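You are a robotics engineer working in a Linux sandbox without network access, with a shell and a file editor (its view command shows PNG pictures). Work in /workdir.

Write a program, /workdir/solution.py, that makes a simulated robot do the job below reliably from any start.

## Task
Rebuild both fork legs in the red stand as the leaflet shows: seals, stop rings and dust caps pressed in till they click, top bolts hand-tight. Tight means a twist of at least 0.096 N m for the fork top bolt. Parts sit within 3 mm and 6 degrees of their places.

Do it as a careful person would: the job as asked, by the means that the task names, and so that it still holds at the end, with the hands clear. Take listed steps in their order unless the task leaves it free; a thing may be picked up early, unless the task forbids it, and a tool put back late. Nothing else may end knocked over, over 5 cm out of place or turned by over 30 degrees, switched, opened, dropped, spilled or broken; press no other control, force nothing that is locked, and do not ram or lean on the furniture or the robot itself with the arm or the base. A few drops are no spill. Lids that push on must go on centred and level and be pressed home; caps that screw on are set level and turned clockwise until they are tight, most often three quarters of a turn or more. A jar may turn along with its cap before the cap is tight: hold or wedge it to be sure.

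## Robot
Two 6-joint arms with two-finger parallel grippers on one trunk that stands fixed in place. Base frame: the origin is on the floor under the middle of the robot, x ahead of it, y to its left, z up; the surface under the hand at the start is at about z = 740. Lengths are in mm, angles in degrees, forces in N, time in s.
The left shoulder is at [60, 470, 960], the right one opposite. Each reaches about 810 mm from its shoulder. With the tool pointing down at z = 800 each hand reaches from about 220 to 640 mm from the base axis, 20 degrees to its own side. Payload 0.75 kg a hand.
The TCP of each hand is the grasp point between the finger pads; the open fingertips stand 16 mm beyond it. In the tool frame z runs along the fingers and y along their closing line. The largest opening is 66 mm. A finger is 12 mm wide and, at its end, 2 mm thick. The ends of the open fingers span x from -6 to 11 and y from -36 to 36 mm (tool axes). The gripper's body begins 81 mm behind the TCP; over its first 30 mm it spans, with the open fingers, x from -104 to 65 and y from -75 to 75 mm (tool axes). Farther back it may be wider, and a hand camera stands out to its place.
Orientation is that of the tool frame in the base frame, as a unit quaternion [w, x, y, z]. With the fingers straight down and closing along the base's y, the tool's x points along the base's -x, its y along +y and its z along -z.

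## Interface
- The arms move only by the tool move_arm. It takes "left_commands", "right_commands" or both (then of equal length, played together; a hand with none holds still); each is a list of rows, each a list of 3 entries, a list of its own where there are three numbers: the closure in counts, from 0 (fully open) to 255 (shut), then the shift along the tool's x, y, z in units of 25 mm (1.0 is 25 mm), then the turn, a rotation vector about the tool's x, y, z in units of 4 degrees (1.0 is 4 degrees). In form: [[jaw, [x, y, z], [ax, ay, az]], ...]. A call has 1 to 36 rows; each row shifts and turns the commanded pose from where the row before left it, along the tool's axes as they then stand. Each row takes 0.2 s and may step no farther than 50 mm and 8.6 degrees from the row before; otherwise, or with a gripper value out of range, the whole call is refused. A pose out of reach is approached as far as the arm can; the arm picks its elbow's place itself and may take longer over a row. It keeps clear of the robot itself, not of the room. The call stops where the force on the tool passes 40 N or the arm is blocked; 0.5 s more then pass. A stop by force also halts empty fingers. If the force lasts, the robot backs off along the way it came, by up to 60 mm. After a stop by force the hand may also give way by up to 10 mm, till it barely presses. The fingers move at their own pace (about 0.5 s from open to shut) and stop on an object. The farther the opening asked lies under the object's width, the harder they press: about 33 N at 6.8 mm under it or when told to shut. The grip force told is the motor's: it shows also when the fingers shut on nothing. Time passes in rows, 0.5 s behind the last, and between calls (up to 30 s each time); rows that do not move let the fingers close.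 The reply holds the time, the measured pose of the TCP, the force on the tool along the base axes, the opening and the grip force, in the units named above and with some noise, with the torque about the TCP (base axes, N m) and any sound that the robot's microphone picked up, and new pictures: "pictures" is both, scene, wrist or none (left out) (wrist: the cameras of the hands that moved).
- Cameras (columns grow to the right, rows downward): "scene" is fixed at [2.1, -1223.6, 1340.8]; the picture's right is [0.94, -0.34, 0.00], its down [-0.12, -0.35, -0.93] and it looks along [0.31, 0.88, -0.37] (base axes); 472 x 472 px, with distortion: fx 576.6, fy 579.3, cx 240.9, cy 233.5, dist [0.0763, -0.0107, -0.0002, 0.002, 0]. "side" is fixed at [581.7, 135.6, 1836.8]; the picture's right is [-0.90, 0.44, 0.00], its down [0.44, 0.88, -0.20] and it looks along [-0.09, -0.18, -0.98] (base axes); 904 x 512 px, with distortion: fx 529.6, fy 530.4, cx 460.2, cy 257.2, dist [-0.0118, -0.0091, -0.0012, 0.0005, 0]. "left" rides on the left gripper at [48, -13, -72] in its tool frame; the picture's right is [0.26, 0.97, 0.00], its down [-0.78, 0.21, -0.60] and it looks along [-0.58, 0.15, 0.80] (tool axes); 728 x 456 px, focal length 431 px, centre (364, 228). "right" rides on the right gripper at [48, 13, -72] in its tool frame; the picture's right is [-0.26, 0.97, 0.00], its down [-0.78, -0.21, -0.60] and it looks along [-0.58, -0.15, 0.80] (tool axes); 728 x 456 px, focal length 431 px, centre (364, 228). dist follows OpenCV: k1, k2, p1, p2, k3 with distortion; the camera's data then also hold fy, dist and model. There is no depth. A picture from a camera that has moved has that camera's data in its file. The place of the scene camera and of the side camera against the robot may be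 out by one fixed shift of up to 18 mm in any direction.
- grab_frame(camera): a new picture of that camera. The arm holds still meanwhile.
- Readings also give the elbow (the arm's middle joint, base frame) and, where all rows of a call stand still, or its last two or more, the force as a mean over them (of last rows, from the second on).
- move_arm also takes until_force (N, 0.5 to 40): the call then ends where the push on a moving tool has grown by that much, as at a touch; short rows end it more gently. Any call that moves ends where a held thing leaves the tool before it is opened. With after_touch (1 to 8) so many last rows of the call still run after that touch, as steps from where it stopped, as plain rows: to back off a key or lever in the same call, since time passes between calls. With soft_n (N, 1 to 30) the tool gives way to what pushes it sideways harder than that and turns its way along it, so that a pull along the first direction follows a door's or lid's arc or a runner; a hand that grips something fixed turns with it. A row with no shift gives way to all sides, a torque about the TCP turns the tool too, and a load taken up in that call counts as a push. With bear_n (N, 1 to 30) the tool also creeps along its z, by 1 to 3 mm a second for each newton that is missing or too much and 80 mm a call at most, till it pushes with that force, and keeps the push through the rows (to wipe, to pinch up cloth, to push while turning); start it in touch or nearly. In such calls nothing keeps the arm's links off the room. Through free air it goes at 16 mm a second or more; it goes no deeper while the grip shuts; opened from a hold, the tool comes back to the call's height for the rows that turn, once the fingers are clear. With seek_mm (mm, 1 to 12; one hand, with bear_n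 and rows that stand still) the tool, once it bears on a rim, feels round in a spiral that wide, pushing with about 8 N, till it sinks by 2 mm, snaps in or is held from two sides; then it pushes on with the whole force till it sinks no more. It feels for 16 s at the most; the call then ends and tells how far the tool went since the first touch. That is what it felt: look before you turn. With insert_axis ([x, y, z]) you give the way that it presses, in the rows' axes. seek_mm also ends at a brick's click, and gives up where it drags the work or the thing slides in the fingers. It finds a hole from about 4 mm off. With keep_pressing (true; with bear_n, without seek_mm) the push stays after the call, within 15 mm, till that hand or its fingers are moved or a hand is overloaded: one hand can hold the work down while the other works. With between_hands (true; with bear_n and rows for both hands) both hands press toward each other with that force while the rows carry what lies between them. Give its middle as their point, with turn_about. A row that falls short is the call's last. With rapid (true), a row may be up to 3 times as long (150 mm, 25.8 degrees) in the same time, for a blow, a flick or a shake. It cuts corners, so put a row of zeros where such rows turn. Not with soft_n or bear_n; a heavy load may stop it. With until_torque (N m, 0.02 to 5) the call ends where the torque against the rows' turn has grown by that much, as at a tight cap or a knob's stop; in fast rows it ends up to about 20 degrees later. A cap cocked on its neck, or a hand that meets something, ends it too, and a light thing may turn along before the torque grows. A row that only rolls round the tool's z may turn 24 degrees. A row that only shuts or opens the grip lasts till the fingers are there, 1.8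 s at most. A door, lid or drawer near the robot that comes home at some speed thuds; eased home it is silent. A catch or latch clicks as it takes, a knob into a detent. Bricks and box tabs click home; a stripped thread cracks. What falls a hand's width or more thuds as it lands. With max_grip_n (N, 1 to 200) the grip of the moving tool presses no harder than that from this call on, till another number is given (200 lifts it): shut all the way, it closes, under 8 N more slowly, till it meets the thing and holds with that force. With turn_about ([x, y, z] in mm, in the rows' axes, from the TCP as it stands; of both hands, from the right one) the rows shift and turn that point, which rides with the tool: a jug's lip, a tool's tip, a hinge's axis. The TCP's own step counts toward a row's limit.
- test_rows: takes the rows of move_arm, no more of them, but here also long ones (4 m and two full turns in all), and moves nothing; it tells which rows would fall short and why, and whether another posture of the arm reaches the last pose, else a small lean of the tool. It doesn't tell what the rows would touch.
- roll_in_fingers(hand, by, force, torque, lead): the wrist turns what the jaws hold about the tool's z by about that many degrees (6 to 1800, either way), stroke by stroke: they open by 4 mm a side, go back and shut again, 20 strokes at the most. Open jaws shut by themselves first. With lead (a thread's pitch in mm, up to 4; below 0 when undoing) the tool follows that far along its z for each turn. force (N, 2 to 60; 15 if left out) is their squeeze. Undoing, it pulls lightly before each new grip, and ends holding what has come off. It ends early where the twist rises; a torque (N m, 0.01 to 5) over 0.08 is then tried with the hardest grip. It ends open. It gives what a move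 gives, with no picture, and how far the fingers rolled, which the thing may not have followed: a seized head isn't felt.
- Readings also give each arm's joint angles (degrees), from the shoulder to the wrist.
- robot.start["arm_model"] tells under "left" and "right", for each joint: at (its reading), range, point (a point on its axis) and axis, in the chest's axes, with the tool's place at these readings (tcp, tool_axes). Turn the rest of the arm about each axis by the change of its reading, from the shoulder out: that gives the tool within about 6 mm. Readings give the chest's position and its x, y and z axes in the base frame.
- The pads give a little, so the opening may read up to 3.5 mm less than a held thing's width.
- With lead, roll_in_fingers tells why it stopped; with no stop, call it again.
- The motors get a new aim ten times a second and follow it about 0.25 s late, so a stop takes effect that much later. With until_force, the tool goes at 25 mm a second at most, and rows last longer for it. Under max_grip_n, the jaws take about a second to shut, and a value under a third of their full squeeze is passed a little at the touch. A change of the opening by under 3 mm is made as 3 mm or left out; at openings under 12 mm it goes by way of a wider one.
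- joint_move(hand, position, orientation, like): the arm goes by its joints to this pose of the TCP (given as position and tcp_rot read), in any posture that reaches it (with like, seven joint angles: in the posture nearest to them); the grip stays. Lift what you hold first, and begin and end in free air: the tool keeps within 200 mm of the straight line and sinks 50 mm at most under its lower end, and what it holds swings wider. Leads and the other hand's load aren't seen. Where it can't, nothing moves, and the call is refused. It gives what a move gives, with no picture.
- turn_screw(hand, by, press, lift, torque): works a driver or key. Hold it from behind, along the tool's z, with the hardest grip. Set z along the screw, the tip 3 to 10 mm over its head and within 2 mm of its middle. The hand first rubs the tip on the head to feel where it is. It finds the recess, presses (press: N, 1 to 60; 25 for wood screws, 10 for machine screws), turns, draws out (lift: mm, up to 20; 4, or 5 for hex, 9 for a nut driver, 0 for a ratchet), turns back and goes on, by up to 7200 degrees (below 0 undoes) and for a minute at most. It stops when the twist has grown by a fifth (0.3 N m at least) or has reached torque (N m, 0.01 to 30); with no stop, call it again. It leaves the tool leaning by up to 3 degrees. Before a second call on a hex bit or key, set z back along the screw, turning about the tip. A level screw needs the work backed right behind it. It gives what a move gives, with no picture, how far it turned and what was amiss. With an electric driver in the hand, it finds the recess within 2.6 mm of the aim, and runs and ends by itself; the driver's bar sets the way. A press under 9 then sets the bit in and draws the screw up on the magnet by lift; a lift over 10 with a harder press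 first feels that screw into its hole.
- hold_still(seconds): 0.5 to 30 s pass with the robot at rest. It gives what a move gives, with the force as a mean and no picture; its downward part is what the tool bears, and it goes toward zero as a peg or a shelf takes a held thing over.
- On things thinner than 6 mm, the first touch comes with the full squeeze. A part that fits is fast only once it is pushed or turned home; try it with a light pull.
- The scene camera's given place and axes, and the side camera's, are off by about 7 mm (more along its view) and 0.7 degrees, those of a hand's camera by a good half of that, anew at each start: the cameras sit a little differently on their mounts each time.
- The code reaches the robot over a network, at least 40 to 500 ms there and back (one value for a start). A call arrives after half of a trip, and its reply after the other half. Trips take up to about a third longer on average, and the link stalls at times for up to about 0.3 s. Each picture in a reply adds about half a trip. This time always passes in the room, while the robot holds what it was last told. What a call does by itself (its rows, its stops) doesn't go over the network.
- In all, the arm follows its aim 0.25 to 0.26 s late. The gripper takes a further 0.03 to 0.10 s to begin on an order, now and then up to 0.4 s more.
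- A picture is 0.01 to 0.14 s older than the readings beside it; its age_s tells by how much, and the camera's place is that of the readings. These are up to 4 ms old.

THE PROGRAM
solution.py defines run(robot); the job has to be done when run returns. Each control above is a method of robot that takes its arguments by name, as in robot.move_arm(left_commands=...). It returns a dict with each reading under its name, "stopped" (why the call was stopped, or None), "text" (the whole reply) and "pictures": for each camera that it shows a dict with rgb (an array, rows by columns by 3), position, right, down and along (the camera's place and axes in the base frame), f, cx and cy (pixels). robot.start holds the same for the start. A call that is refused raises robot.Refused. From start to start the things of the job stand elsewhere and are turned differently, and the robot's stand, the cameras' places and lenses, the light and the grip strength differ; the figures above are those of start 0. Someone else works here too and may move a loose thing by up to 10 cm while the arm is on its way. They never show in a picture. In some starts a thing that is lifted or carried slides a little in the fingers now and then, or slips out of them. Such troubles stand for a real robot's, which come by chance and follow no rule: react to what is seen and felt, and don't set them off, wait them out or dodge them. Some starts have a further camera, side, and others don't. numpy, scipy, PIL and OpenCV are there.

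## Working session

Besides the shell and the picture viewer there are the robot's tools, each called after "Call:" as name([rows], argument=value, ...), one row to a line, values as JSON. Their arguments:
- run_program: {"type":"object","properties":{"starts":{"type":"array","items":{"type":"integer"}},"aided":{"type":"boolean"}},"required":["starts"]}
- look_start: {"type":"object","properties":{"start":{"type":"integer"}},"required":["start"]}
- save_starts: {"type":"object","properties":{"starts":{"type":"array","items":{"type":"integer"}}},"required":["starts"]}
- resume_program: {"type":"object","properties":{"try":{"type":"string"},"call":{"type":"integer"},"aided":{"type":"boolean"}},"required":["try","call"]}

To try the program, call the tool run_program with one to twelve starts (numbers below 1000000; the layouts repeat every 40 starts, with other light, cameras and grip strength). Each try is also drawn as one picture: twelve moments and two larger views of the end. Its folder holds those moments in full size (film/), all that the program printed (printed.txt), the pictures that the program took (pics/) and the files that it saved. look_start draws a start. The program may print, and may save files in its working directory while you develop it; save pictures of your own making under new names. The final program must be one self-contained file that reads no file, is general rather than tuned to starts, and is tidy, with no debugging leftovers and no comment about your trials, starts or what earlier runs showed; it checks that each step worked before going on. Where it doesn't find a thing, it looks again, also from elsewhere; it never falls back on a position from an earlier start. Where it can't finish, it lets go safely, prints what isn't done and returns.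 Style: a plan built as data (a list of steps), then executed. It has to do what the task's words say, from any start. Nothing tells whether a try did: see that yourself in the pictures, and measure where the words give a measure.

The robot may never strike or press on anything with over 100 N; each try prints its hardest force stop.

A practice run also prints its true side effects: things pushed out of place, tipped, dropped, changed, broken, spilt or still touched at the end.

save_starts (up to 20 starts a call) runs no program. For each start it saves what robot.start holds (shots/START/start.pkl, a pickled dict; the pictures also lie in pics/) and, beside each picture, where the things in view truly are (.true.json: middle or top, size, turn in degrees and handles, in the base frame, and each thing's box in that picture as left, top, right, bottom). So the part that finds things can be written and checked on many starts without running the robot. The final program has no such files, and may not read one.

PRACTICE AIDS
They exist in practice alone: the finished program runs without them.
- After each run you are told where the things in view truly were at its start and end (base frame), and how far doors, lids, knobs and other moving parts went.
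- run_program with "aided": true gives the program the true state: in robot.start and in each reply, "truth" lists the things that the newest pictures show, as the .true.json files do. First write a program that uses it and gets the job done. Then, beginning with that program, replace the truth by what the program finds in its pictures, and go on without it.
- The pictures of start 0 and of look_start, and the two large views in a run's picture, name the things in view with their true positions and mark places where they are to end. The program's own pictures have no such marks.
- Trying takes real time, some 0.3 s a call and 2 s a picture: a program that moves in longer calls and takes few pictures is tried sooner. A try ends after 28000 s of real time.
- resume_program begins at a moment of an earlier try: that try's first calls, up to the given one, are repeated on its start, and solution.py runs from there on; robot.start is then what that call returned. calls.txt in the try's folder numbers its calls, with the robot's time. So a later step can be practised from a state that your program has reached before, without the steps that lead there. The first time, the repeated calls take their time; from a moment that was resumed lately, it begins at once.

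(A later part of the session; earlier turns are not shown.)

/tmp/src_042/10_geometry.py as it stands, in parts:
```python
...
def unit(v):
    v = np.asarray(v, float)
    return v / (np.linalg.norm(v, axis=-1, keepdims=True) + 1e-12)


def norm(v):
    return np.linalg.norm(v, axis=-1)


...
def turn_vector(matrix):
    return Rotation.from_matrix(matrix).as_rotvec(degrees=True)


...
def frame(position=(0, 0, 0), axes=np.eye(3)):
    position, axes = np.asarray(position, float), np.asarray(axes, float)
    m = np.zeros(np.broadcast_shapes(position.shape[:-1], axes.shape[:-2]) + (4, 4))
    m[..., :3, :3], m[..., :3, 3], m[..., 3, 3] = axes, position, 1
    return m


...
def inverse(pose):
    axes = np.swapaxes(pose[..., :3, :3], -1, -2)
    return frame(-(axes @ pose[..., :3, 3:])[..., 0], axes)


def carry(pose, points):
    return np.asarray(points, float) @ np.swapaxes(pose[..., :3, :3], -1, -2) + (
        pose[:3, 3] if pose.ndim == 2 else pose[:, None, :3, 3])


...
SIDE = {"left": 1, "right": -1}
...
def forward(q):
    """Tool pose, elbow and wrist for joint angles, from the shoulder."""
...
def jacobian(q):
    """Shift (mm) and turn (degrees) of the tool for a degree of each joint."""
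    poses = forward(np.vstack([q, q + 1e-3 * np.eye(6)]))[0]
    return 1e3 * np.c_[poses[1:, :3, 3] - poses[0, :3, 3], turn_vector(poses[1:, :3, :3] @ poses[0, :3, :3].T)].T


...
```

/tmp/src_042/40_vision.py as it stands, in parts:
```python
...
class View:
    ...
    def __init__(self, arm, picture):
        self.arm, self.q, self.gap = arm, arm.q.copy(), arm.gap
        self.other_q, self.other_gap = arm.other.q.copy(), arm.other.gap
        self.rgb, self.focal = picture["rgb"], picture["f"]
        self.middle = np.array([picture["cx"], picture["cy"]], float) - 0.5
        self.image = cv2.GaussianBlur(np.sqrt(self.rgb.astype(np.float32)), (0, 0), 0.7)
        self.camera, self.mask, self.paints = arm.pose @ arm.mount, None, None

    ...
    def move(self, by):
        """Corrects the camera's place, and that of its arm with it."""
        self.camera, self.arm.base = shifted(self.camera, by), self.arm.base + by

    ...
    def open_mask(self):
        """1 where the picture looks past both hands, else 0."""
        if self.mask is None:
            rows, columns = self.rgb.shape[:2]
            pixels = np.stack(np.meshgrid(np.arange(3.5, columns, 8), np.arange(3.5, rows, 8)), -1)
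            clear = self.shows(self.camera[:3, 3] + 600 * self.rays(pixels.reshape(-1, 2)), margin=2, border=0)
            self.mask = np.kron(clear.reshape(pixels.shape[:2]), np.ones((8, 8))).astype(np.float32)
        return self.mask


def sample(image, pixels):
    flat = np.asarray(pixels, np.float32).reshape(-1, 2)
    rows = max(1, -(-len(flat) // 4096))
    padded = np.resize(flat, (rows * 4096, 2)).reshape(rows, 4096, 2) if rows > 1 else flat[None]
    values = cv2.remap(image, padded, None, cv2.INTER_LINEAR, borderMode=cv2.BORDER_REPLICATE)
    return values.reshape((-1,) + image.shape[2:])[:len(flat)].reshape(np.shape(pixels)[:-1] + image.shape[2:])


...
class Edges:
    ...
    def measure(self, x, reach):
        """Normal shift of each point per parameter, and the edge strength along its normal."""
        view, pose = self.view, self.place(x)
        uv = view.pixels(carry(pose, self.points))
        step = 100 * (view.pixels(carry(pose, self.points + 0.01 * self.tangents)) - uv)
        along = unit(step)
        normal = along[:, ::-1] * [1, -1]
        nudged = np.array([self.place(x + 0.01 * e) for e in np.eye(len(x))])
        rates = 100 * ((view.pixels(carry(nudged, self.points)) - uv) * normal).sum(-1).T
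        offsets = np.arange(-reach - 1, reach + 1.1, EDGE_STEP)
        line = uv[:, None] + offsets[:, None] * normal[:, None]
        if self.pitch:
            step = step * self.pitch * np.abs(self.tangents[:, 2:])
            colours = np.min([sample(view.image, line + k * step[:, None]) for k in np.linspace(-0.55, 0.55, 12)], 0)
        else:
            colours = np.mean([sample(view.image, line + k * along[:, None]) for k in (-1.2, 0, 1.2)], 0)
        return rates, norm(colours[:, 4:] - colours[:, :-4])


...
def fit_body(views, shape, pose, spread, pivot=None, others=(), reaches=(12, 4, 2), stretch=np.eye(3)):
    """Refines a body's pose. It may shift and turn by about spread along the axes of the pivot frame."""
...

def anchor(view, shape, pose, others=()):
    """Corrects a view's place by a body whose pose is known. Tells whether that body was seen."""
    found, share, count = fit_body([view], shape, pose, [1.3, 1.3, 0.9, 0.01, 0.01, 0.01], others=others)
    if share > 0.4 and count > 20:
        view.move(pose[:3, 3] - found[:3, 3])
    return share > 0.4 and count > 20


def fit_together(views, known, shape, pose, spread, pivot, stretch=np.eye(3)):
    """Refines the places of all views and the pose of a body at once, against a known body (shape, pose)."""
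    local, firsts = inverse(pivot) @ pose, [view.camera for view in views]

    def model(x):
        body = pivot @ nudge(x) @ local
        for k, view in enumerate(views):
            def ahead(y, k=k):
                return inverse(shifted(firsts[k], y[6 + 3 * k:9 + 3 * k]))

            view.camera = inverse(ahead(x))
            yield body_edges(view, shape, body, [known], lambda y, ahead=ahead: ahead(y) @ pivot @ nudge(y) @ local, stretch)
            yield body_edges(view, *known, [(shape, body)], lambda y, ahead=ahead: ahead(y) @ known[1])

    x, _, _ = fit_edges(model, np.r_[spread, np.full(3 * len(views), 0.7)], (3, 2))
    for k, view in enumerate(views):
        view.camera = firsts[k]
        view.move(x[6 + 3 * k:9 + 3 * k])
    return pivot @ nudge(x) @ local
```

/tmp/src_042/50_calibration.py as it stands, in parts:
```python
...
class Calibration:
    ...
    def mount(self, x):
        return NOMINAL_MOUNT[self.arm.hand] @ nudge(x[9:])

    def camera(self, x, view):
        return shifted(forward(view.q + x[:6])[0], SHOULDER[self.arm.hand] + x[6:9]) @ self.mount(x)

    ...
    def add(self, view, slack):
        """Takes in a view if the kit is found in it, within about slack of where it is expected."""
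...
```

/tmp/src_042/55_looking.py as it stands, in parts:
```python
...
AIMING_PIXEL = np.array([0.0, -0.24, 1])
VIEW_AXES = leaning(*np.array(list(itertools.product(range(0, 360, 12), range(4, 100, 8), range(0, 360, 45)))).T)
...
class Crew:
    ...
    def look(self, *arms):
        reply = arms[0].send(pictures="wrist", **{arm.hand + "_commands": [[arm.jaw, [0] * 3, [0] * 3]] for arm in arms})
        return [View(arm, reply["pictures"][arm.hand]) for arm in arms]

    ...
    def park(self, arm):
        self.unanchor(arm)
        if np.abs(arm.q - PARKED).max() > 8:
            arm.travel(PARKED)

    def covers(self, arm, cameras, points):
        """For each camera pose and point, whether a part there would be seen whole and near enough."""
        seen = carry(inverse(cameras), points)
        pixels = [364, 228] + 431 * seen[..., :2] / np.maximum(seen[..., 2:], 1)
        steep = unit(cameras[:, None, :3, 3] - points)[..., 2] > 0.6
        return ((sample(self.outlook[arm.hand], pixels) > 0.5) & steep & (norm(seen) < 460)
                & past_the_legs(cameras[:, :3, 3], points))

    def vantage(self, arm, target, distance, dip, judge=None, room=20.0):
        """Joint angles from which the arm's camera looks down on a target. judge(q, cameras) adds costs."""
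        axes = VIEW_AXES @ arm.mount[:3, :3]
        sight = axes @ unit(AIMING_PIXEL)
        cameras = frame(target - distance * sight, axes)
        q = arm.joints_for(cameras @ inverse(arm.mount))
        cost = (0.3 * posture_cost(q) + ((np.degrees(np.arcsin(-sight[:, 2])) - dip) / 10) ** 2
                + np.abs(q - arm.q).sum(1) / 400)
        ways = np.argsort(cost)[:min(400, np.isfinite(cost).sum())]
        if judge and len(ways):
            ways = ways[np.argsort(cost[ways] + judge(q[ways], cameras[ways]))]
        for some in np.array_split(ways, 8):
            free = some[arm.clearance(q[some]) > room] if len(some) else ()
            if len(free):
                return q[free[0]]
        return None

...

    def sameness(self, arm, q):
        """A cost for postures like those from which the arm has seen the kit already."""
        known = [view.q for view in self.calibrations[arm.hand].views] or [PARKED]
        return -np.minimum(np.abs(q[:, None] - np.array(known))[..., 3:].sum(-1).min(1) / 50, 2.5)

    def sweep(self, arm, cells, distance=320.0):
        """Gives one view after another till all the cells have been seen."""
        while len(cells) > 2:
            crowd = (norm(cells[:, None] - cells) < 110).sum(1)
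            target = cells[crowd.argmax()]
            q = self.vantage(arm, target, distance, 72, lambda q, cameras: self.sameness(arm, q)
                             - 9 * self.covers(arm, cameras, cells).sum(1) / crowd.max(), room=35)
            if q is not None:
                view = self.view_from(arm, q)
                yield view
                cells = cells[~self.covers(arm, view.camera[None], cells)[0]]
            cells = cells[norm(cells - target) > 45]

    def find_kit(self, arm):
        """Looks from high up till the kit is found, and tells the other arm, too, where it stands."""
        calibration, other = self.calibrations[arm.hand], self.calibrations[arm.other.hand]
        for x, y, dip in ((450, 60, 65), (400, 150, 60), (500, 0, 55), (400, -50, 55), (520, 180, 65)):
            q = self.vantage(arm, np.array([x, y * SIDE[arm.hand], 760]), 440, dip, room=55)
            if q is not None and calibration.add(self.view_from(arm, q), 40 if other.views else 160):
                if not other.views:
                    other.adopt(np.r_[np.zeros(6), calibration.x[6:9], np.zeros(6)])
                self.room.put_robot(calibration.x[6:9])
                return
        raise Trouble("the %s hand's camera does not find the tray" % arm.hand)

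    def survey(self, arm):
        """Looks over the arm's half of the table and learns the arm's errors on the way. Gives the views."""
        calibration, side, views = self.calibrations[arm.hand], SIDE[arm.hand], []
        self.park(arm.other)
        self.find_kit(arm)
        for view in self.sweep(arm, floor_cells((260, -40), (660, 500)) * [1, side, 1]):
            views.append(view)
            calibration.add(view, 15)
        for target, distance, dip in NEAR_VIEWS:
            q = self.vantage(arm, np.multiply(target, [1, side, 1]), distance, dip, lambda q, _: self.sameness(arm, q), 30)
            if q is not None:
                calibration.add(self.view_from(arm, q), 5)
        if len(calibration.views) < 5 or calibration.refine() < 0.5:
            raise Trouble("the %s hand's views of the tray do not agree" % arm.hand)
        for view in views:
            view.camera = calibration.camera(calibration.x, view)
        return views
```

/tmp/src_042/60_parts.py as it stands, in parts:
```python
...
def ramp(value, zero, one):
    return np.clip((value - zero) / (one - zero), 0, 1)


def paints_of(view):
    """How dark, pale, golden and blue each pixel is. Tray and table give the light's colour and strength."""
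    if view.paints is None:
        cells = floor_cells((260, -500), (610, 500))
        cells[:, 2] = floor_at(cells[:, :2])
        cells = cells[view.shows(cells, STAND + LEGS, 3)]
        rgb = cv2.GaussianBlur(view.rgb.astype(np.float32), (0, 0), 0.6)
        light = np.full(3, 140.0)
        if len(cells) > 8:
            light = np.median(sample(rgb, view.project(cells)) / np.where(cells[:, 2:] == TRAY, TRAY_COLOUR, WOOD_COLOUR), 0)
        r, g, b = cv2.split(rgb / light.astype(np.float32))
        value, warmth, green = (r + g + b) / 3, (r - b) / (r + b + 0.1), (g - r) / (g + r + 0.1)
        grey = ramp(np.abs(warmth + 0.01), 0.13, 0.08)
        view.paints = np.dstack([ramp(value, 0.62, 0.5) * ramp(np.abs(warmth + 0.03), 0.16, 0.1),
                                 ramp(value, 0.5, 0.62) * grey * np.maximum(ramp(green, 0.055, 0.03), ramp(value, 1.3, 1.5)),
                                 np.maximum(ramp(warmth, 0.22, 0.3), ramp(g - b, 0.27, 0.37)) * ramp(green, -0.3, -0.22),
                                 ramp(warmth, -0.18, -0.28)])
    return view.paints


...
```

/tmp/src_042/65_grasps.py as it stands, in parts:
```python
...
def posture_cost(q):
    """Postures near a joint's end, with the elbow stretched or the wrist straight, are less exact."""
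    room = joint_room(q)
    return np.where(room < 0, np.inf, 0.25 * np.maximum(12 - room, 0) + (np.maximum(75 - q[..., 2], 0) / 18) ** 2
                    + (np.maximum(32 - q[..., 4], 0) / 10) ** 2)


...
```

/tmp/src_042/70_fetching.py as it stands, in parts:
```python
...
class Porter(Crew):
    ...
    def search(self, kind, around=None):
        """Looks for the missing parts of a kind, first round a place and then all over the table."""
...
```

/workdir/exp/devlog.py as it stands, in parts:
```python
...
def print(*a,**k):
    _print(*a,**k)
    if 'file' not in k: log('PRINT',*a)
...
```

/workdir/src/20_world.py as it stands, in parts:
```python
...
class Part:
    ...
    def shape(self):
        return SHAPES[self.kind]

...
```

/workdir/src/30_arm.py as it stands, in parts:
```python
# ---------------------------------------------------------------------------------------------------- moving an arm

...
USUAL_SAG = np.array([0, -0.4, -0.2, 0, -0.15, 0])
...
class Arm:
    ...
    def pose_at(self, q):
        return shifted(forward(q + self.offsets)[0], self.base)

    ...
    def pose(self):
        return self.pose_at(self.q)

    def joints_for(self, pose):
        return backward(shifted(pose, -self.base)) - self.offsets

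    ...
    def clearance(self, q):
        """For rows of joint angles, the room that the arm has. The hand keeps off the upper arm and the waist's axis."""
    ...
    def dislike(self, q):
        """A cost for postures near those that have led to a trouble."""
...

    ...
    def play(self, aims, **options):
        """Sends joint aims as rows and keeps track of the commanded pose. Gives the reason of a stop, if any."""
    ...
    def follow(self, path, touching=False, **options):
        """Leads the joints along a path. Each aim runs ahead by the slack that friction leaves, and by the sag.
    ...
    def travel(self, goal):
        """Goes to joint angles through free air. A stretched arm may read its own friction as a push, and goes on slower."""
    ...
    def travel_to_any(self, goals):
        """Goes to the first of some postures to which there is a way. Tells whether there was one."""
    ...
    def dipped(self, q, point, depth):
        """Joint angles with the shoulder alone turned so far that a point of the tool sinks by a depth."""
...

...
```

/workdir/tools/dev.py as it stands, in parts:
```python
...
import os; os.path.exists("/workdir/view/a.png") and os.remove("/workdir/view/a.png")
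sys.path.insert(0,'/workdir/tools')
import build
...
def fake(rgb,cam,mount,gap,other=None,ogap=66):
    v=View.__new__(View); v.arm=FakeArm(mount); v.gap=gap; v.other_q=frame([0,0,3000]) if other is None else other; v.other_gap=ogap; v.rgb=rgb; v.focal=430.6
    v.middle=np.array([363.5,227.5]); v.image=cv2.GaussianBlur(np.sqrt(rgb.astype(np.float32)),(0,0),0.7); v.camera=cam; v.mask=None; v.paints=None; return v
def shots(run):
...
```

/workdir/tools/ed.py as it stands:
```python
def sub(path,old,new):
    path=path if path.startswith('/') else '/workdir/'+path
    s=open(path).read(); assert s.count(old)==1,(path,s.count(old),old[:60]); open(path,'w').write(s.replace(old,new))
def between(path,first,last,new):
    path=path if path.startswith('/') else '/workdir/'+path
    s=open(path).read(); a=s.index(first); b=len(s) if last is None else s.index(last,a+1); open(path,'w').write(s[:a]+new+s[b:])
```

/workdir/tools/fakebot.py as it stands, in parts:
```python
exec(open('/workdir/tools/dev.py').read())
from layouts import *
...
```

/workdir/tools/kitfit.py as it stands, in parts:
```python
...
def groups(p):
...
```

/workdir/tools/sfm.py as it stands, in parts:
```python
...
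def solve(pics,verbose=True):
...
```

```bash
cd /workdir; cat > /tmp/e1.py <<'EOF'
import sys; sys.path.insert(0,'/workdir/tools')
from ed import *
# ---- vision: compact images
f='src/40_vision.py'
sub(f,'''        self.image = cv2.GaussianBlur(np.sqrt(self.rgb.astype(np.float32)), (0, 0), 0.7)
''','''        self.image = packed(cv2.GaussianBlur(np.sqrt(self.rgb / np.float32(256)), (0, 0), 0.7), np.uint16)
''')
sub(f,'''np.ones((8, 8))).astype(np.float32)''','''np.full((8, 8), 255)).astype(np.uint8)''')
sub(f,'''"""1 where the picture looks past both hands, else 0."""''','''"""White where the picture looks past both hands, else black."""''')
between(f,'def sample(','# -------','''def packed(image, whole_type):
    return np.rint(image * np.iinfo(whole_type).max).astype(whole_type)


def sample(image, pixels):
    """An image's values at some pixels; those of a packed image run from 0 to 1."""
    flat = np.asarray(pixels, np.float32).reshape(-1, 2)
    rows = max(1, -(-len(flat) // 4096))
    padded = np.resize(flat, (rows * 4096, 2)).reshape(rows, 4096, 2) if rows > 1 else flat[None]
    values = cv2.remap(image, padded, None, cv2.INTER_LINEAR, borderMode=cv2.BORDER_REPLICATE)
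    values = values / np.float32(np.iinfo(image.dtype).max if image.dtype.kind == "u" else 1)
    return values.reshape((-1,) + image.shape[2:])[:len(flat)].reshape(np.shape(pixels)[:-1] + image.shape[2:])


''')
sub(f,'return rates, norm(colours[:, 4:] - colours[:, :-4])','return rates, 16 * norm(colours[:, 4:] - colours[:, :-4])')
between(f,'def anchor(','def fit_together','''def anchor(view, shape, pose, others=(), slack=1.3):
    """Corrects a view's place, by about slack, from a body whose pose is known. Tells whether that body was seen."""
    found, share, count = fit_body([view], shape, pose, [slack, slack, 0.9, 0.01, 0.01, 0.01], others=others,
                                   reaches=(12, 4, 2) if slack < 2 else (36, 12, 4, 2))
    seen = share > (0.4 if slack < 2 else 0.55) and count > 20
    if seen:
        view.move(pose[:3, 3] - found[:3, 3])
    return seen


''')
f='src/60_parts.py'
between(f,'        view.paints = np.dstack(','    return view.paints','''        view.paints = packed(np.dstack([
            ramp(value, 0.62, 0.5) * ramp(np.abs(warmth + 0.03), 0.16, 0.1),
            ramp(value, 0.5, 0.62) * grey * np.maximum(ramp(green, 0.055, 0.03), ramp(value, 1.3, 1.5)),
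            np.maximum(ramp(warmth, 0.22, 0.3), ramp(g - b, 0.27, 0.37)) * ramp(green, -0.3, -0.22),
            ramp(warmth, -0.18, -0.28)]), np.uint8)
''')
f='tools/dev.py'
sub(f,"v.image=cv2.GaussianBlur(np.sqrt(rgb.astype(np.float32)),(0,0),0.7)","v.image=packed(cv2.GaussianBlur(np.sqrt(rgb/np.float32(256)),(0,0),0.7),np.uint16)")
EOF
python3 /tmp/e1.py; grep -n "open_mask\|outlook" src/*.py; grep -n "self.command = " /tmp/src_042/30_arm.py; sed -n '/def play/,/def lose/p;/def travel/,/def glide/p' /tmp/src_042/30_arm.py
```

```text
src/40_vision.py:73:    def open_mask(self):
src/50_calibration.py:55:    seen = ahead & (sample(np.pad(view.open_mask()[1:-1, 1:-1], 1), pixels) > 0.99)
src/55_looking.py:42:        self.calibrations, self.outlook = {}, {}
src/55_looking.py:48:            self.outlook[hand] = cv2.erode(View(arm, robot.start["pictures"][hand]).open_mask(), np.ones((61, 61)),
src/55_looking.py:69:        return ((sample(self.outlook[arm.hand], pixels) > 0.5) & steep & (norm(seen) < 460)
46:        self.command = read_pose(robot.start, hand)
186:            self.command = poses[first:first + 36][-1]
188:                self.command = read_pose(reply, self.hand)
    def play(self, aims, **options):
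        """Sends joint aims as rows and keeps track of the commanded pose. Gives the reason of a stop, if any."""
        rows, poses, pose = [], [], self.command
        for goal in forward(np.array(aims))[0]:
            spin = turn_vector(pose[:3, :3].T @ goal[:3, :3])
            count = int(max(norm(goal[:3, 3] - pose[:3, 3]) / 49, norm(spin) / 8.5)) + 1
            step = (goal[:3, 3] - pose[:3, 3]) / count
            for _ in range(count):
                rows.append([int(self.jaw), (step @ pose[:3, :3] / 25).tolist(), (spin / count / 4).tolist()])
                pose = frame(pose[:3, 3] + step, pose[:3, :3] @ turn(spin / count))
                poses.append(pose)
        for first in range(0, len(rows), 36):
            reply = self.send(**{self.hand + "_commands": rows[first:first + 36]}, **options)
            self.command = poses[first:first + 36][-1]
            if reply["stopped"]:
                self.command = read_pose(reply, self.hand)
                if "left the tool" in reply["stopped"] and self.held:
                    self.lose()
                return reply["stopped"]
        return None

    def lose(self):
    def travel(self, goal):
        """Goes to joint angles through free air. A stretched arm may read its own friction as a push, and goes on slower."""
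        drift = 0.6 * (self.sag - USUAL_SAG)
        self.command, self.sag = forward(self.aim - drift)[0], self.sag - drift
        for haste in (1.0, 0.5, 0.3, 0.3):
            try:
                self.follow(self.paced(self.route(goal), haste))
                return
            except Stopped:
                if self.q[2] > STRETCHED:
                    raise
        raise Trouble("the %s arm does not get on" % self.hand)

    def glide(self, goal, pace=8.0, **options):
```

```bash
cd /workdir; cat > /tmp/e2.py <<'EOF'
import sys; sys.path.insert(0,'/workdir/tools')
from ed import *
f='src/30_arm.py'
between(f,'    def travel(self, goal):','        for haste','''    def travel(self, goal):
        """Goes to joint angles through free air. A stretched arm may read its own friction as a push, and goes on slower.

        Sag beyond the usual is put down in part to an error in the reckoning of the commanded pose.
        """
        drift = 0.6 * (self.sag - USUAL_SAG)
        self.command = forward(self.aim - drift)[0] @ inverse(forward(self.aim)[0]) @ self.command
        self.aim, self.sag = self.aim - drift, self.sag - drift
''')
between(f,'    def settle(','    def clear_off','''    def miss(self, goal, point, dipping):
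        """Shift of a point of the tool and turn that lead to a goal pose, now or after a dip to the goal's height."""
        q = self.dipped(self.q, point, self.above(goal, point) * dipping)
        pose = self.pose_at(q)
        return np.r_[carry(goal, point) - carry(pose, point), turn_vector(goal[:3, :3] @ pose[:3, :3].T)]

    def above(self, goal, point):
        return carry(self.pose, point)[2] - carry(goal, point)[2]

    def settle(self, goal, point, within, lean, tries, height=1.0, dipping=False):
        """Nudges as few joints as will do till a point of the tool is where the goal pose has it, or something is in the way.

        When dipping, the shoulder stays as it is, and the point is brought to where a dip will lead it to the goal.
        """
        sag, weight = self.sag, 1 / np.array([within, within, height, lean, lean, lean])
        for left in range(tries, -1, -1):
            miss = self.miss(goal, point, dipping)
            if norm(miss[:2]) < within and abs(miss[2]) < height and norm(miss[3:]) < lean:
                return True
            if np.abs(self.sag - sag).max() > 1.1:
                self.sag = sag
                self.play([self.q + sag])
                return False
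            moves = jacobian(self.q + self.offsets)
            moves[:3] += np.cross(np.radians(moves[3:].T), self.pose[:3, :3] @ point).T
            effort = 0.04 * norm(moves.T * weight)
            if dipping:
                moves = moves - np.outer(moves[:, 1], moves[2] / moves[2, 1])
            best = (np.inf, None)
            for used in itertools.product((0, 1), repeat=6):
                m = moves * weight[:, None] * used
                change = np.linalg.solve(m.T @ m + np.eye(6), m.T @ (miss * weight))
                cost = ((m @ change - miss * weight) ** 2).sum() + change @ change + effort ** 2 @ used
                best = min(best, (cost, change), key=lambda choice: choice[0])
            if left:
                self.follow(self.q + best[1][None])
        return False

    def hover(self, goal, point, heights, within, lean, tries):
        """Brings a point of the tool to between two heights over a goal, so that a dip will lead it there."""
        for _ in range(tries):
            height = self.above(goal, point)
            if not heights[0] < height < heights[1]:
                self.follow(self.dipped(self.q, point, height - np.mean(heights))[None])
            elif self.settle(goal, point, within, lean, 0, dipping=True):
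                return
            else:
                self.settle(goal, point, within, lean, 1, dipping=True)

''')
EOF
python3 /tmp/e2.py; grep -n "settle(" src/*.py; grep -h "settle" runs/042_start{0,1,7,19}/log.txt | grep -o '> [TF][a-z]* [0-9]* calls' | sort | uniq -c | sort -k3,3 -k4,4n
```

```text
src/30_arm.py:319:    def settle(self, goal, point, within, lean, tries, height=1.0, dipping=False):
src/30_arm.py:354:            elif self.settle(goal, point, within, lean, 0, dipping=True):
src/30_arm.py:357:                self.settle(goal, point, within, lean, 1, dipping=True)
src/70_fetching.py:109:        arm.settle(goal, PINCH[:3, 3], 0.8, 0.6, 1.2)
src/70_fetching.py:187:        arm.settle(shifted(goal, Z * 4), arm.held.place, 1.0, 1.2, 1.5, 5)
src/75_fitting.py:133:            arm.settle(hovering(), self.tip(arm), 0.65 * seat.within, 1.0, lean, 6)
src/75_fitting.py:341:        arm.settle(shifted(lows[best], -Z * 4), corner, 0.7, 1.2, 1.5, 5)
src/78_screwing.py:70:        helper.settle(hold, PINCH[:3, 3], 0.8, 2.0, 2.0, 5)
src/78_screwing.py:112:            arm.settle(around(start, height + 0.3), pinch, 0.9, 1.0, 2.5, 3)
      8 > False 3 calls
      1 > False 5 calls
    247 > False 6 calls
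      5 > False 10 calls
     27 > True 0 calls
     76 > True 1 calls
     73 > True 2 calls
     39 > True 3 calls
     39 > True 4 calls
     27 > True 5 calls
     20 > True 6 calls
      1 > True 8 calls
      1 > True 9 calls
```

```bash
cd /workdir; cat > /tmp/e3.py <<'EOF'
import sys; sys.path.insert(0,'/workdir/tools')
from ed import *
f='src/30_arm.py'
between(f,'    def miss(','    def clear_off','''    def above(self, goal, point):
        return carry(self.pose, point)[2] - carry(goal, point)[2]

    def miss(self, goal, point, after_dip=False):
        """The shift of a point of the tool and the turn that lead to a goal pose, now or after a dip to its height."""
        pose = self.pose_at(self.dipped(self.q, point, self.above(goal, point) * after_dip))
        return np.r_[carry(goal, point) - carry(pose, point), turn_vector(goal[:3, :3] @ pose[:3, :3].T)]

    def settle(self, goal, point, within, lean, tries, height=1.0, hover=None):
        """Nudges as few joints as will do till a point of the tool is where the goal pose has it, or something is in the way.

        With hover, a range of heights, the point stays that far over the goal, where a dip will lead it there.
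        """
        sag, weight = self.sag, 1 / np.array([within, within, height, lean, lean, lean])
        for left in range(tries, -1, -1):
            miss, above = self.miss(goal, point, bool(hover)), self.above(goal, point)
            astray = above - np.mean(hover) if hover and not hover[0] < above < hover[1] else 0.0
            if norm(miss[:2]) < within and abs(miss[2]) < height and norm(miss[3:]) < lean and not astray:
                return True
            if np.abs(self.sag - sag).max() > 1.1:
                self.sag = sag
                self.play([self.q + sag])
                return False
            moves = jacobian(self.q + self.offsets)
            moves[:3] += np.cross(np.radians(moves[3:].T), self.pose[:3, :3] @ point).T
            effort, rise = 0.04 * norm(moves.T * weight), moves[2]
            if hover:
                moves = moves - np.outer(moves[:, 1], rise / rise[1])
            best = (np.inf, None)
            for used in itertools.product((0, 1), repeat=6):
                m = moves * weight[:, None] * used
                change = np.linalg.solve(m.T @ m + np.eye(6), m.T @ (miss * weight))
                cost = ((m @ change - miss * weight) ** 2).sum() + change @ change + effort ** 2 @ used
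                best = min(best, (cost, change), key=lambda choice: choice[0])
            q, above = self.q + best[1], above + rise @ best[1]
            if hover and not hover[0] < above < hover[1]:
                q = self.dipped(q, point, above - np.mean(hover))
            if left:
                self.follow(q[None])
        return False

''')

f='src/55_looking.py'
between(f,'    def vantage(','    def sameness','''    def vantages(self, arm, target, distances, dip, judge=None, room=20.0):
        """A few postures, the best first, from which the arm's camera looks down on a target. judge(q, cameras) adds costs."""
        axes = VIEW_AXES @ arm.mount[:3, :3]
        sight, given = axes @ unit(AIMING_PIXEL), []
        for distance in distances:
            cameras = frame(target - distance * sight, axes)
            q = arm.joints_for(cameras @ inverse(arm.mount))
            cost = (0.3 * posture_cost(q) + ((np.degrees(np.arcsin(-sight[:, 2])) - dip) / 10) ** 2
                    + np.abs(q - arm.q).sum(1) / 400 + arm.dislike(q) + np.where(q[:, 2] < 48, np.inf, 0))
            ways = np.argsort(cost)[:min(400, np.isfinite(cost).sum())]
            if judge and len(ways):
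                ways = ways[np.argsort(cost[ways] + judge(q[ways], cameras[ways]))]
            for some in np.array_split(ways, 8):
                for posture in q[some[arm.clearance(q[some]) > room]] if len(some) else ():
                    if len(given) < 3 and all(np.abs(posture - other).max() > 25 for other in given):
                        given.append(posture)
                        yield posture

    def face(self, arm, *arguments, **options):
        """Takes the empty hand to a vantage. Tells whether there is one."""
        arm.jaw = 0
        return arm.travel_to_any(self.vantages(arm, *arguments, **options))

''')
between(f,'            q = self.vantage(arm, target, distance, 72','                yield view','''            if self.face(arm, target, [distance], 72, lambda q, cameras: self.sameness(arm, q)
                         - 9 * self.covers(arm, cameras, cells).sum(1) / crowd.max(), room=35):
                view, = self.look(arm)
''')
between(f,'            q = self.vantage(arm, np.array([x, y','                if not other.views:','''            if (self.face(arm, np.array([x, y * SIDE[arm.hand], 760]), [440], dip, room=55)
                    and calibration.add(self.look(arm)[0], 40 if other.views else 160)):
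''')
between(f,'            q = self.vantage(arm, np.multiply(target','        if len(calibration.views) < 5','''            if self.face(arm, np.multiply(target, [1, side, 1]), [distance], dip, lambda q, _: self.sameness(arm, q), 30):
                calibration.add(self.look(arm)[0], 5)
''')
sub(f,'''        self.park(arm.other)
        self.find_kit(arm)
''','''        self.park(arm.other)
        calibration.forget()
        self.find_kit(arm)
''')
sub(f,'''            view.camera = calibration.camera(calibration.x, view)
        return views''','''            view.camera = calibration.camera(calibration.x, view)
        calibration.forget()
        return views''')
EOF
python3 /tmp/e3.py; sed -n '/def find_kit/,$p' src/55_looking.py
```

```text
    def find_kit(self, arm):
        """Looks from high up till the kit is found, and tells the other arm, too, where it stands."""
        calibration, other = self.calibrations[arm.hand], self.calibrations[arm.other.hand]
        for x, y, dip in ((450, 60, 65), (400, 150, 60), (500, 0, 55), (400, -50, 55), (520, 180, 65)):
            if (self.face(arm, np.array([x, y * SIDE[arm.hand], 760]), [440], dip, room=55)
                    and calibration.add(self.look(arm)[0], 40 if other.views else 160)):
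                if not other.views:
                    other.adopt(np.r_[np.zeros(6), calibration.x[6:9], np.zeros(6)])
                self.room.put_robot(calibration.x[6:9])
                return
        raise Trouble("the %s hand's camera does not find the tray" % arm.hand)

    def survey(self, arm):
        """Looks over the arm's half of the table and learns the arm's errors on the way. Gives the views."""
        calibration, side, views = self.calibrations[arm.hand], SIDE[arm.hand], []
        self.park(arm.other)
        calibration.forget()
        self.find_kit(arm)
        for view in self.sweep(arm, floor_cells((260, -40), (660, 500)) * [1, side, 1]):
            views.append(view)
            calibration.add(view, 15)
        for target, distance, dip in NEAR_VIEWS:
            if self.face(arm, np.multiply(target, [1, side, 1]), [distance], dip, lambda q, _: self.sameness(arm, q), 30):
                calibration.add(self.look(arm)[0], 5)
        if len(calibration.views) < 5 or calibration.refine() < 0.5:
            raise Trouble("the %s hand's views of the tray do not agree" % arm.hand)
        for view in views:
            view.camera = calibration.camera(calibration.x, view)
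        calibration.forget()
        return views
```

```bash
cd /workdir; cat > /tmp/dips.py <<'EOF'
import re,glob,numpy as np
out={}
for f in glob.glob('/workdir/runs/042*/log.txt'):
    tip=None
    for l in open(f):
        m=re.search(r'< gauge -> True held (\w+)@.* tip \[[^,]*, [^,]*, ([\d.]+)\]',l)
        if m: kind,tip=m.group(1),float(m.group(2)); continue
        if ' settle ' in l or ' glide ' in l or ' travel ' in l or 'push' in l: tip=None
        m=re.search(r' dip ([-\d.]+) -> \S+ point \[[^,]*, [^,]*, ([\d.]+)\]',l)
        if m and tip is not None:
            out.setdefault(kind,[]).append(round(tip-float(m.group(1))-float(m.group(2)),1)); tip=None
for k,v in out.items(): print(k,'overshoot',sorted(v))
EOF
python3 /tmp/dips.py
```

```text
(no output)
```

```bash
cd /workdir; grep -n -B3 " dip " runs/042_start1/log.txt | head -24 | cut -c1-230
```

```text
113-  90    333      < gauge -> True held [465.2, -60.0, 966.0]^[-0.2, -0.2, 57.3] tip [465.2, -60.0, 965.2] TRUE [465.0, -60.0, 967.0] tilt 0 yaw -90.0 bases [-0.5, 0.2, -0.7] [0.2, -1.0, -1.1]
114-  90    333    < centre -> True 
115-  90    333    > enter (right left)
116:  91    336       dip 2.72 -> None point [465.8, -59.5, 962.9] | q [22, 19, 90, 45, 61, 91] gap 35.7/12.1 F [3, 1, 2] held [465.8, -59.5, 963.7]^[0.1, -0.2, 57.3]
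--
194- 127    421      < gauge -> True held [465.2, -59.7, 968.2]^[-0.2, -1.4, 57.3] tip [465.2, -59.6, 963.2] TRUE [465.0, -60.0, 972.0] tilt 1 yaw 68.0 bases [-0.4, 0.1, -1.0] [0.6, -0.2, -0.9]
195- 127    421    < centre -> True 
196- 127    421    > enter (right left)
197: 128    425       dip 7.67 -> None point [466.4, -60.2, 956.8] | q [31, 8, 105, 29, 31, 138] gap 32.1/0.7 F [0, 0, 0] held [466.4, -60.3, 961.8]^[0.3, -0.9, 57.3]
--
259- 154    499      < gauge -> True held [465.2, -59.7, 993.9]^[-0.1, 0.6, 57.3] tip [465.2, -60.0, 963.9]  bases [-0.3, 0.3, -2.0] [-0.2, -1.3, -1.0]
260- 154    499    < centre -> True 
261- 154    499    > enter (right left)
262: 155    503       dip 8.35 -> None point [464.8, -59.8, 956.8] | q [54, 28, 77, -47, 79, -85] gap 34.5/33.2 F [0, 0, -1] held [465.0, -59.1, 986.8]^[0.4, 1.3, 57.3]
--
278- 168    528     find_in_hand right -> True held [336.0, 1.9, 826.3]^[1.2, 1.3, 57.3] tip [335.4, 1.3, 796.3]  bases [0.0, -0.0, -0.0] [0.0, -0.0, -0.0]
279- 169    532     glide right -> None miss [0.5, 0.4, 1.1] | q [69, 51, 74, -37, 82, -45] gap 34.8/33.4 F [1, 4, -2] held [335.2, 1.2, 787.0]^[0.6, -0.6, 57.3]
280- 170    534     settle right -> True 1 calls, miss [0.3, 0.7, 0.8]
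281: 171    536     dip 5.80 -> None point [334.7, -0.9, 781.5] | q [69, 52, 75, -37, 82, -45] gap 34.8/33.2 F [-3, -8, 1] held [334.7, -0.9, 781.5]^[0.8, -0.3, 57.3]
--
330- 195    600      < gauge -> True held [464.8, -60.1, 968.1]^[1.2, 1.7, 57.3] tip [464.7, -60.1, 967.5] TRUE [464.0, -60.0, 967.0] tilt 2 yaw -89.0 bases [-0.5, -0.4, 0.9] [-0.7, -2.0, -0.7]
331- 195    600    < centre -> True 
332- 195    600    > enter (right left)
333: 196    604       dip 4.63 -> None point [465.2, -60.2, 964.6] | q [30, 11, 99, 27, 40, 132] gap 35.7/10.1 F [2, 2, 2] held [465.2, -60.2, 965.2]^[1.5, 1.8, 57.3]
```

```bash
cd /workdir; cat > /tmp/dips.py <<'EOF'
import re,glob,numpy as np
out={}
for f in glob.glob('/workdir/runs/042*/log.txt'):
    tip=None
    for l in open(f):
        m=re.search(r'< gauge -> True held .* tip \[([^,]*), ([^,]*), ([\d.]+)\]',l)
        if m: tip=np.array(m.groups(),float); continue
        m=re.search(r'STEP \d+ \w+ (\w+)',l)
        if m: kind=m.group(1)
        if ' settle ' in l or ' glide ' in l or ' travel ' in l or 'push' in l: tip=None
        m=re.search(r' dip ([-\d.]+) -> \S+ point \[([^,]*), ([^,]*), ([\d.]+)\]',l)
        if m and tip is not None:
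            d,*p=map(float,m.groups())
            out.setdefault(kind,[]).append((round(tip[2]-d-p[2],1),round(np.hypot(*(tip[:2]-p[:2])),1))); tip=None
for k,v in out.items(): print(k,'overshoot',*sorted(x[0] for x in v),'| side',*sorted(x[1] for x in v))
EOF
python3 /tmp/dips.py | cut -c1-420
```

```text
washer overshoot -2.5 -2.4 -2.1 -1.6 -1.5 -1.4 -1.2 -1.1 -1.0 -0.9 -0.8 -0.7 -0.6 -0.4 0.1 | side 0.2 0.2 0.2 0.3 0.4 0.4 0.5 0.5 0.7 0.8 0.8 0.8 0.9 0.9 1.5
seal overshoot -7.6 -7.5 -7.4 -7.0 -6.0 -5.6 -5.4 -5.4 -5.2 -4.7 -4.5 -4.2 -4.1 -3.8 -3.7 -3.6 -3.5 -3.4 -3.3 -3.2 -3.1 -2.5 -2.4 -2.4 -2.3 -2.1 -2.0 -1.6 -1.3 -1.2 -1.0 -0.9 -0.6 -0.4 -0.4 -0.0 0.0 0.2 0.5 0.8 0.8 1.0 | side 0.1 0.1 0.2 0.2 0.2 0.3 0.3 0.4 0.4 0.4 0.4 0.4 0.4 0.4 0.5 0.5 0.5 0.5 0.6 0.6 0.6 0.7 0.7 0.8 0.8 0.8 0.8 0.8 0.8 0.9 0.9 0.9 1.0 1.0 1.1 1.2 1.2 1.3 1.3 1.4 1.4 1.5
ring overshoot -4.0 -3.7 -3.2 -3.0 -2.9 -2.8 -2.6 -2.4 -2.1 -2.0 -1.9 -1.7 -1.7 -1.6 -1.5 -1.3 -1.1 -0.9 -0.9 -0.7 -0.7 -0.6 -0.5 -0.4 -0.4 -0.2 0.1 0.4 | side 0.1 0.1 0.1 0.2 0.3 0.3 0.3 0.3 0.4 0.4 0.4 0.5 0.5 0.5 0.5 0.5 0.6 0.6 0.7 0.7 0.8 0.8 0.9 0.9 0.9 0.9 1.3 1.6
tube overshoot -4.4 -2.7 -1.3 -1.2 -0.2 -0.1 0.0 0.0 0.1 0.6 2.3 | side 0.2 0.3 0.7 0.7 0.9 0.9 1.0 1.1 1.3 1.6 2.0
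cap overshoot -7.0 -6.7 -6.6 -6.5 -6.5 -6.2 -6.2 -6.1 -5.9 -5.8 -5.8 -5.7 -5.7 -5.6 -5.6 -5.6 -5.6 -5.5 -5.5 -5.5 -5.5 -5.5 -5.5 -5.5 -5.5 -5.4 -5.4 -5.4 -5.4 -5.3 -5.3 -5.3 -5.2 -5.2 -5.2 -5.1 -5.1 -5.1 -5.0 -5.0 -5.0 -4.9 -4.9 -4.9 -4.8 -4.8 -4.8 -4.8 -4.8 -4.7 -4.7 -4.6 -4.6 -4.6 -4.5 -4.5 -4.5 -4.5 -4.5 -4.4 -4.4 -4.3 -4.3 -4.2 -4.1 -4.1 -3.9 -3.9 -3.5 -3.5 -3.4 -3.3 -3.3 -2.9 -2.8 -2.8 -2.7 -2.7 -2.6 -2.5 -1.2 -
damper overshoot -9.1 -1.3 -0.4 0.6 1.5 2.0 2.1 | side 1.3 1.4 1.5 1.6 2.0 2.7 2.7
spring overshoot -1.1 -0.9 -0.1 0.9 6.1 | side 1.3 1.9 2.2 2.3 2.8
spacer overshoot -2.9 -0.6 -0.4 -0.3 1.5 | side 0.9 1.3 1.6 1.8 1.8
bolt overshoot -5.6 -4.9 -3.9 -1.6 -1.4 0.2 | side 0.7 1.3 1.5 2.1 2.1 2.2
```

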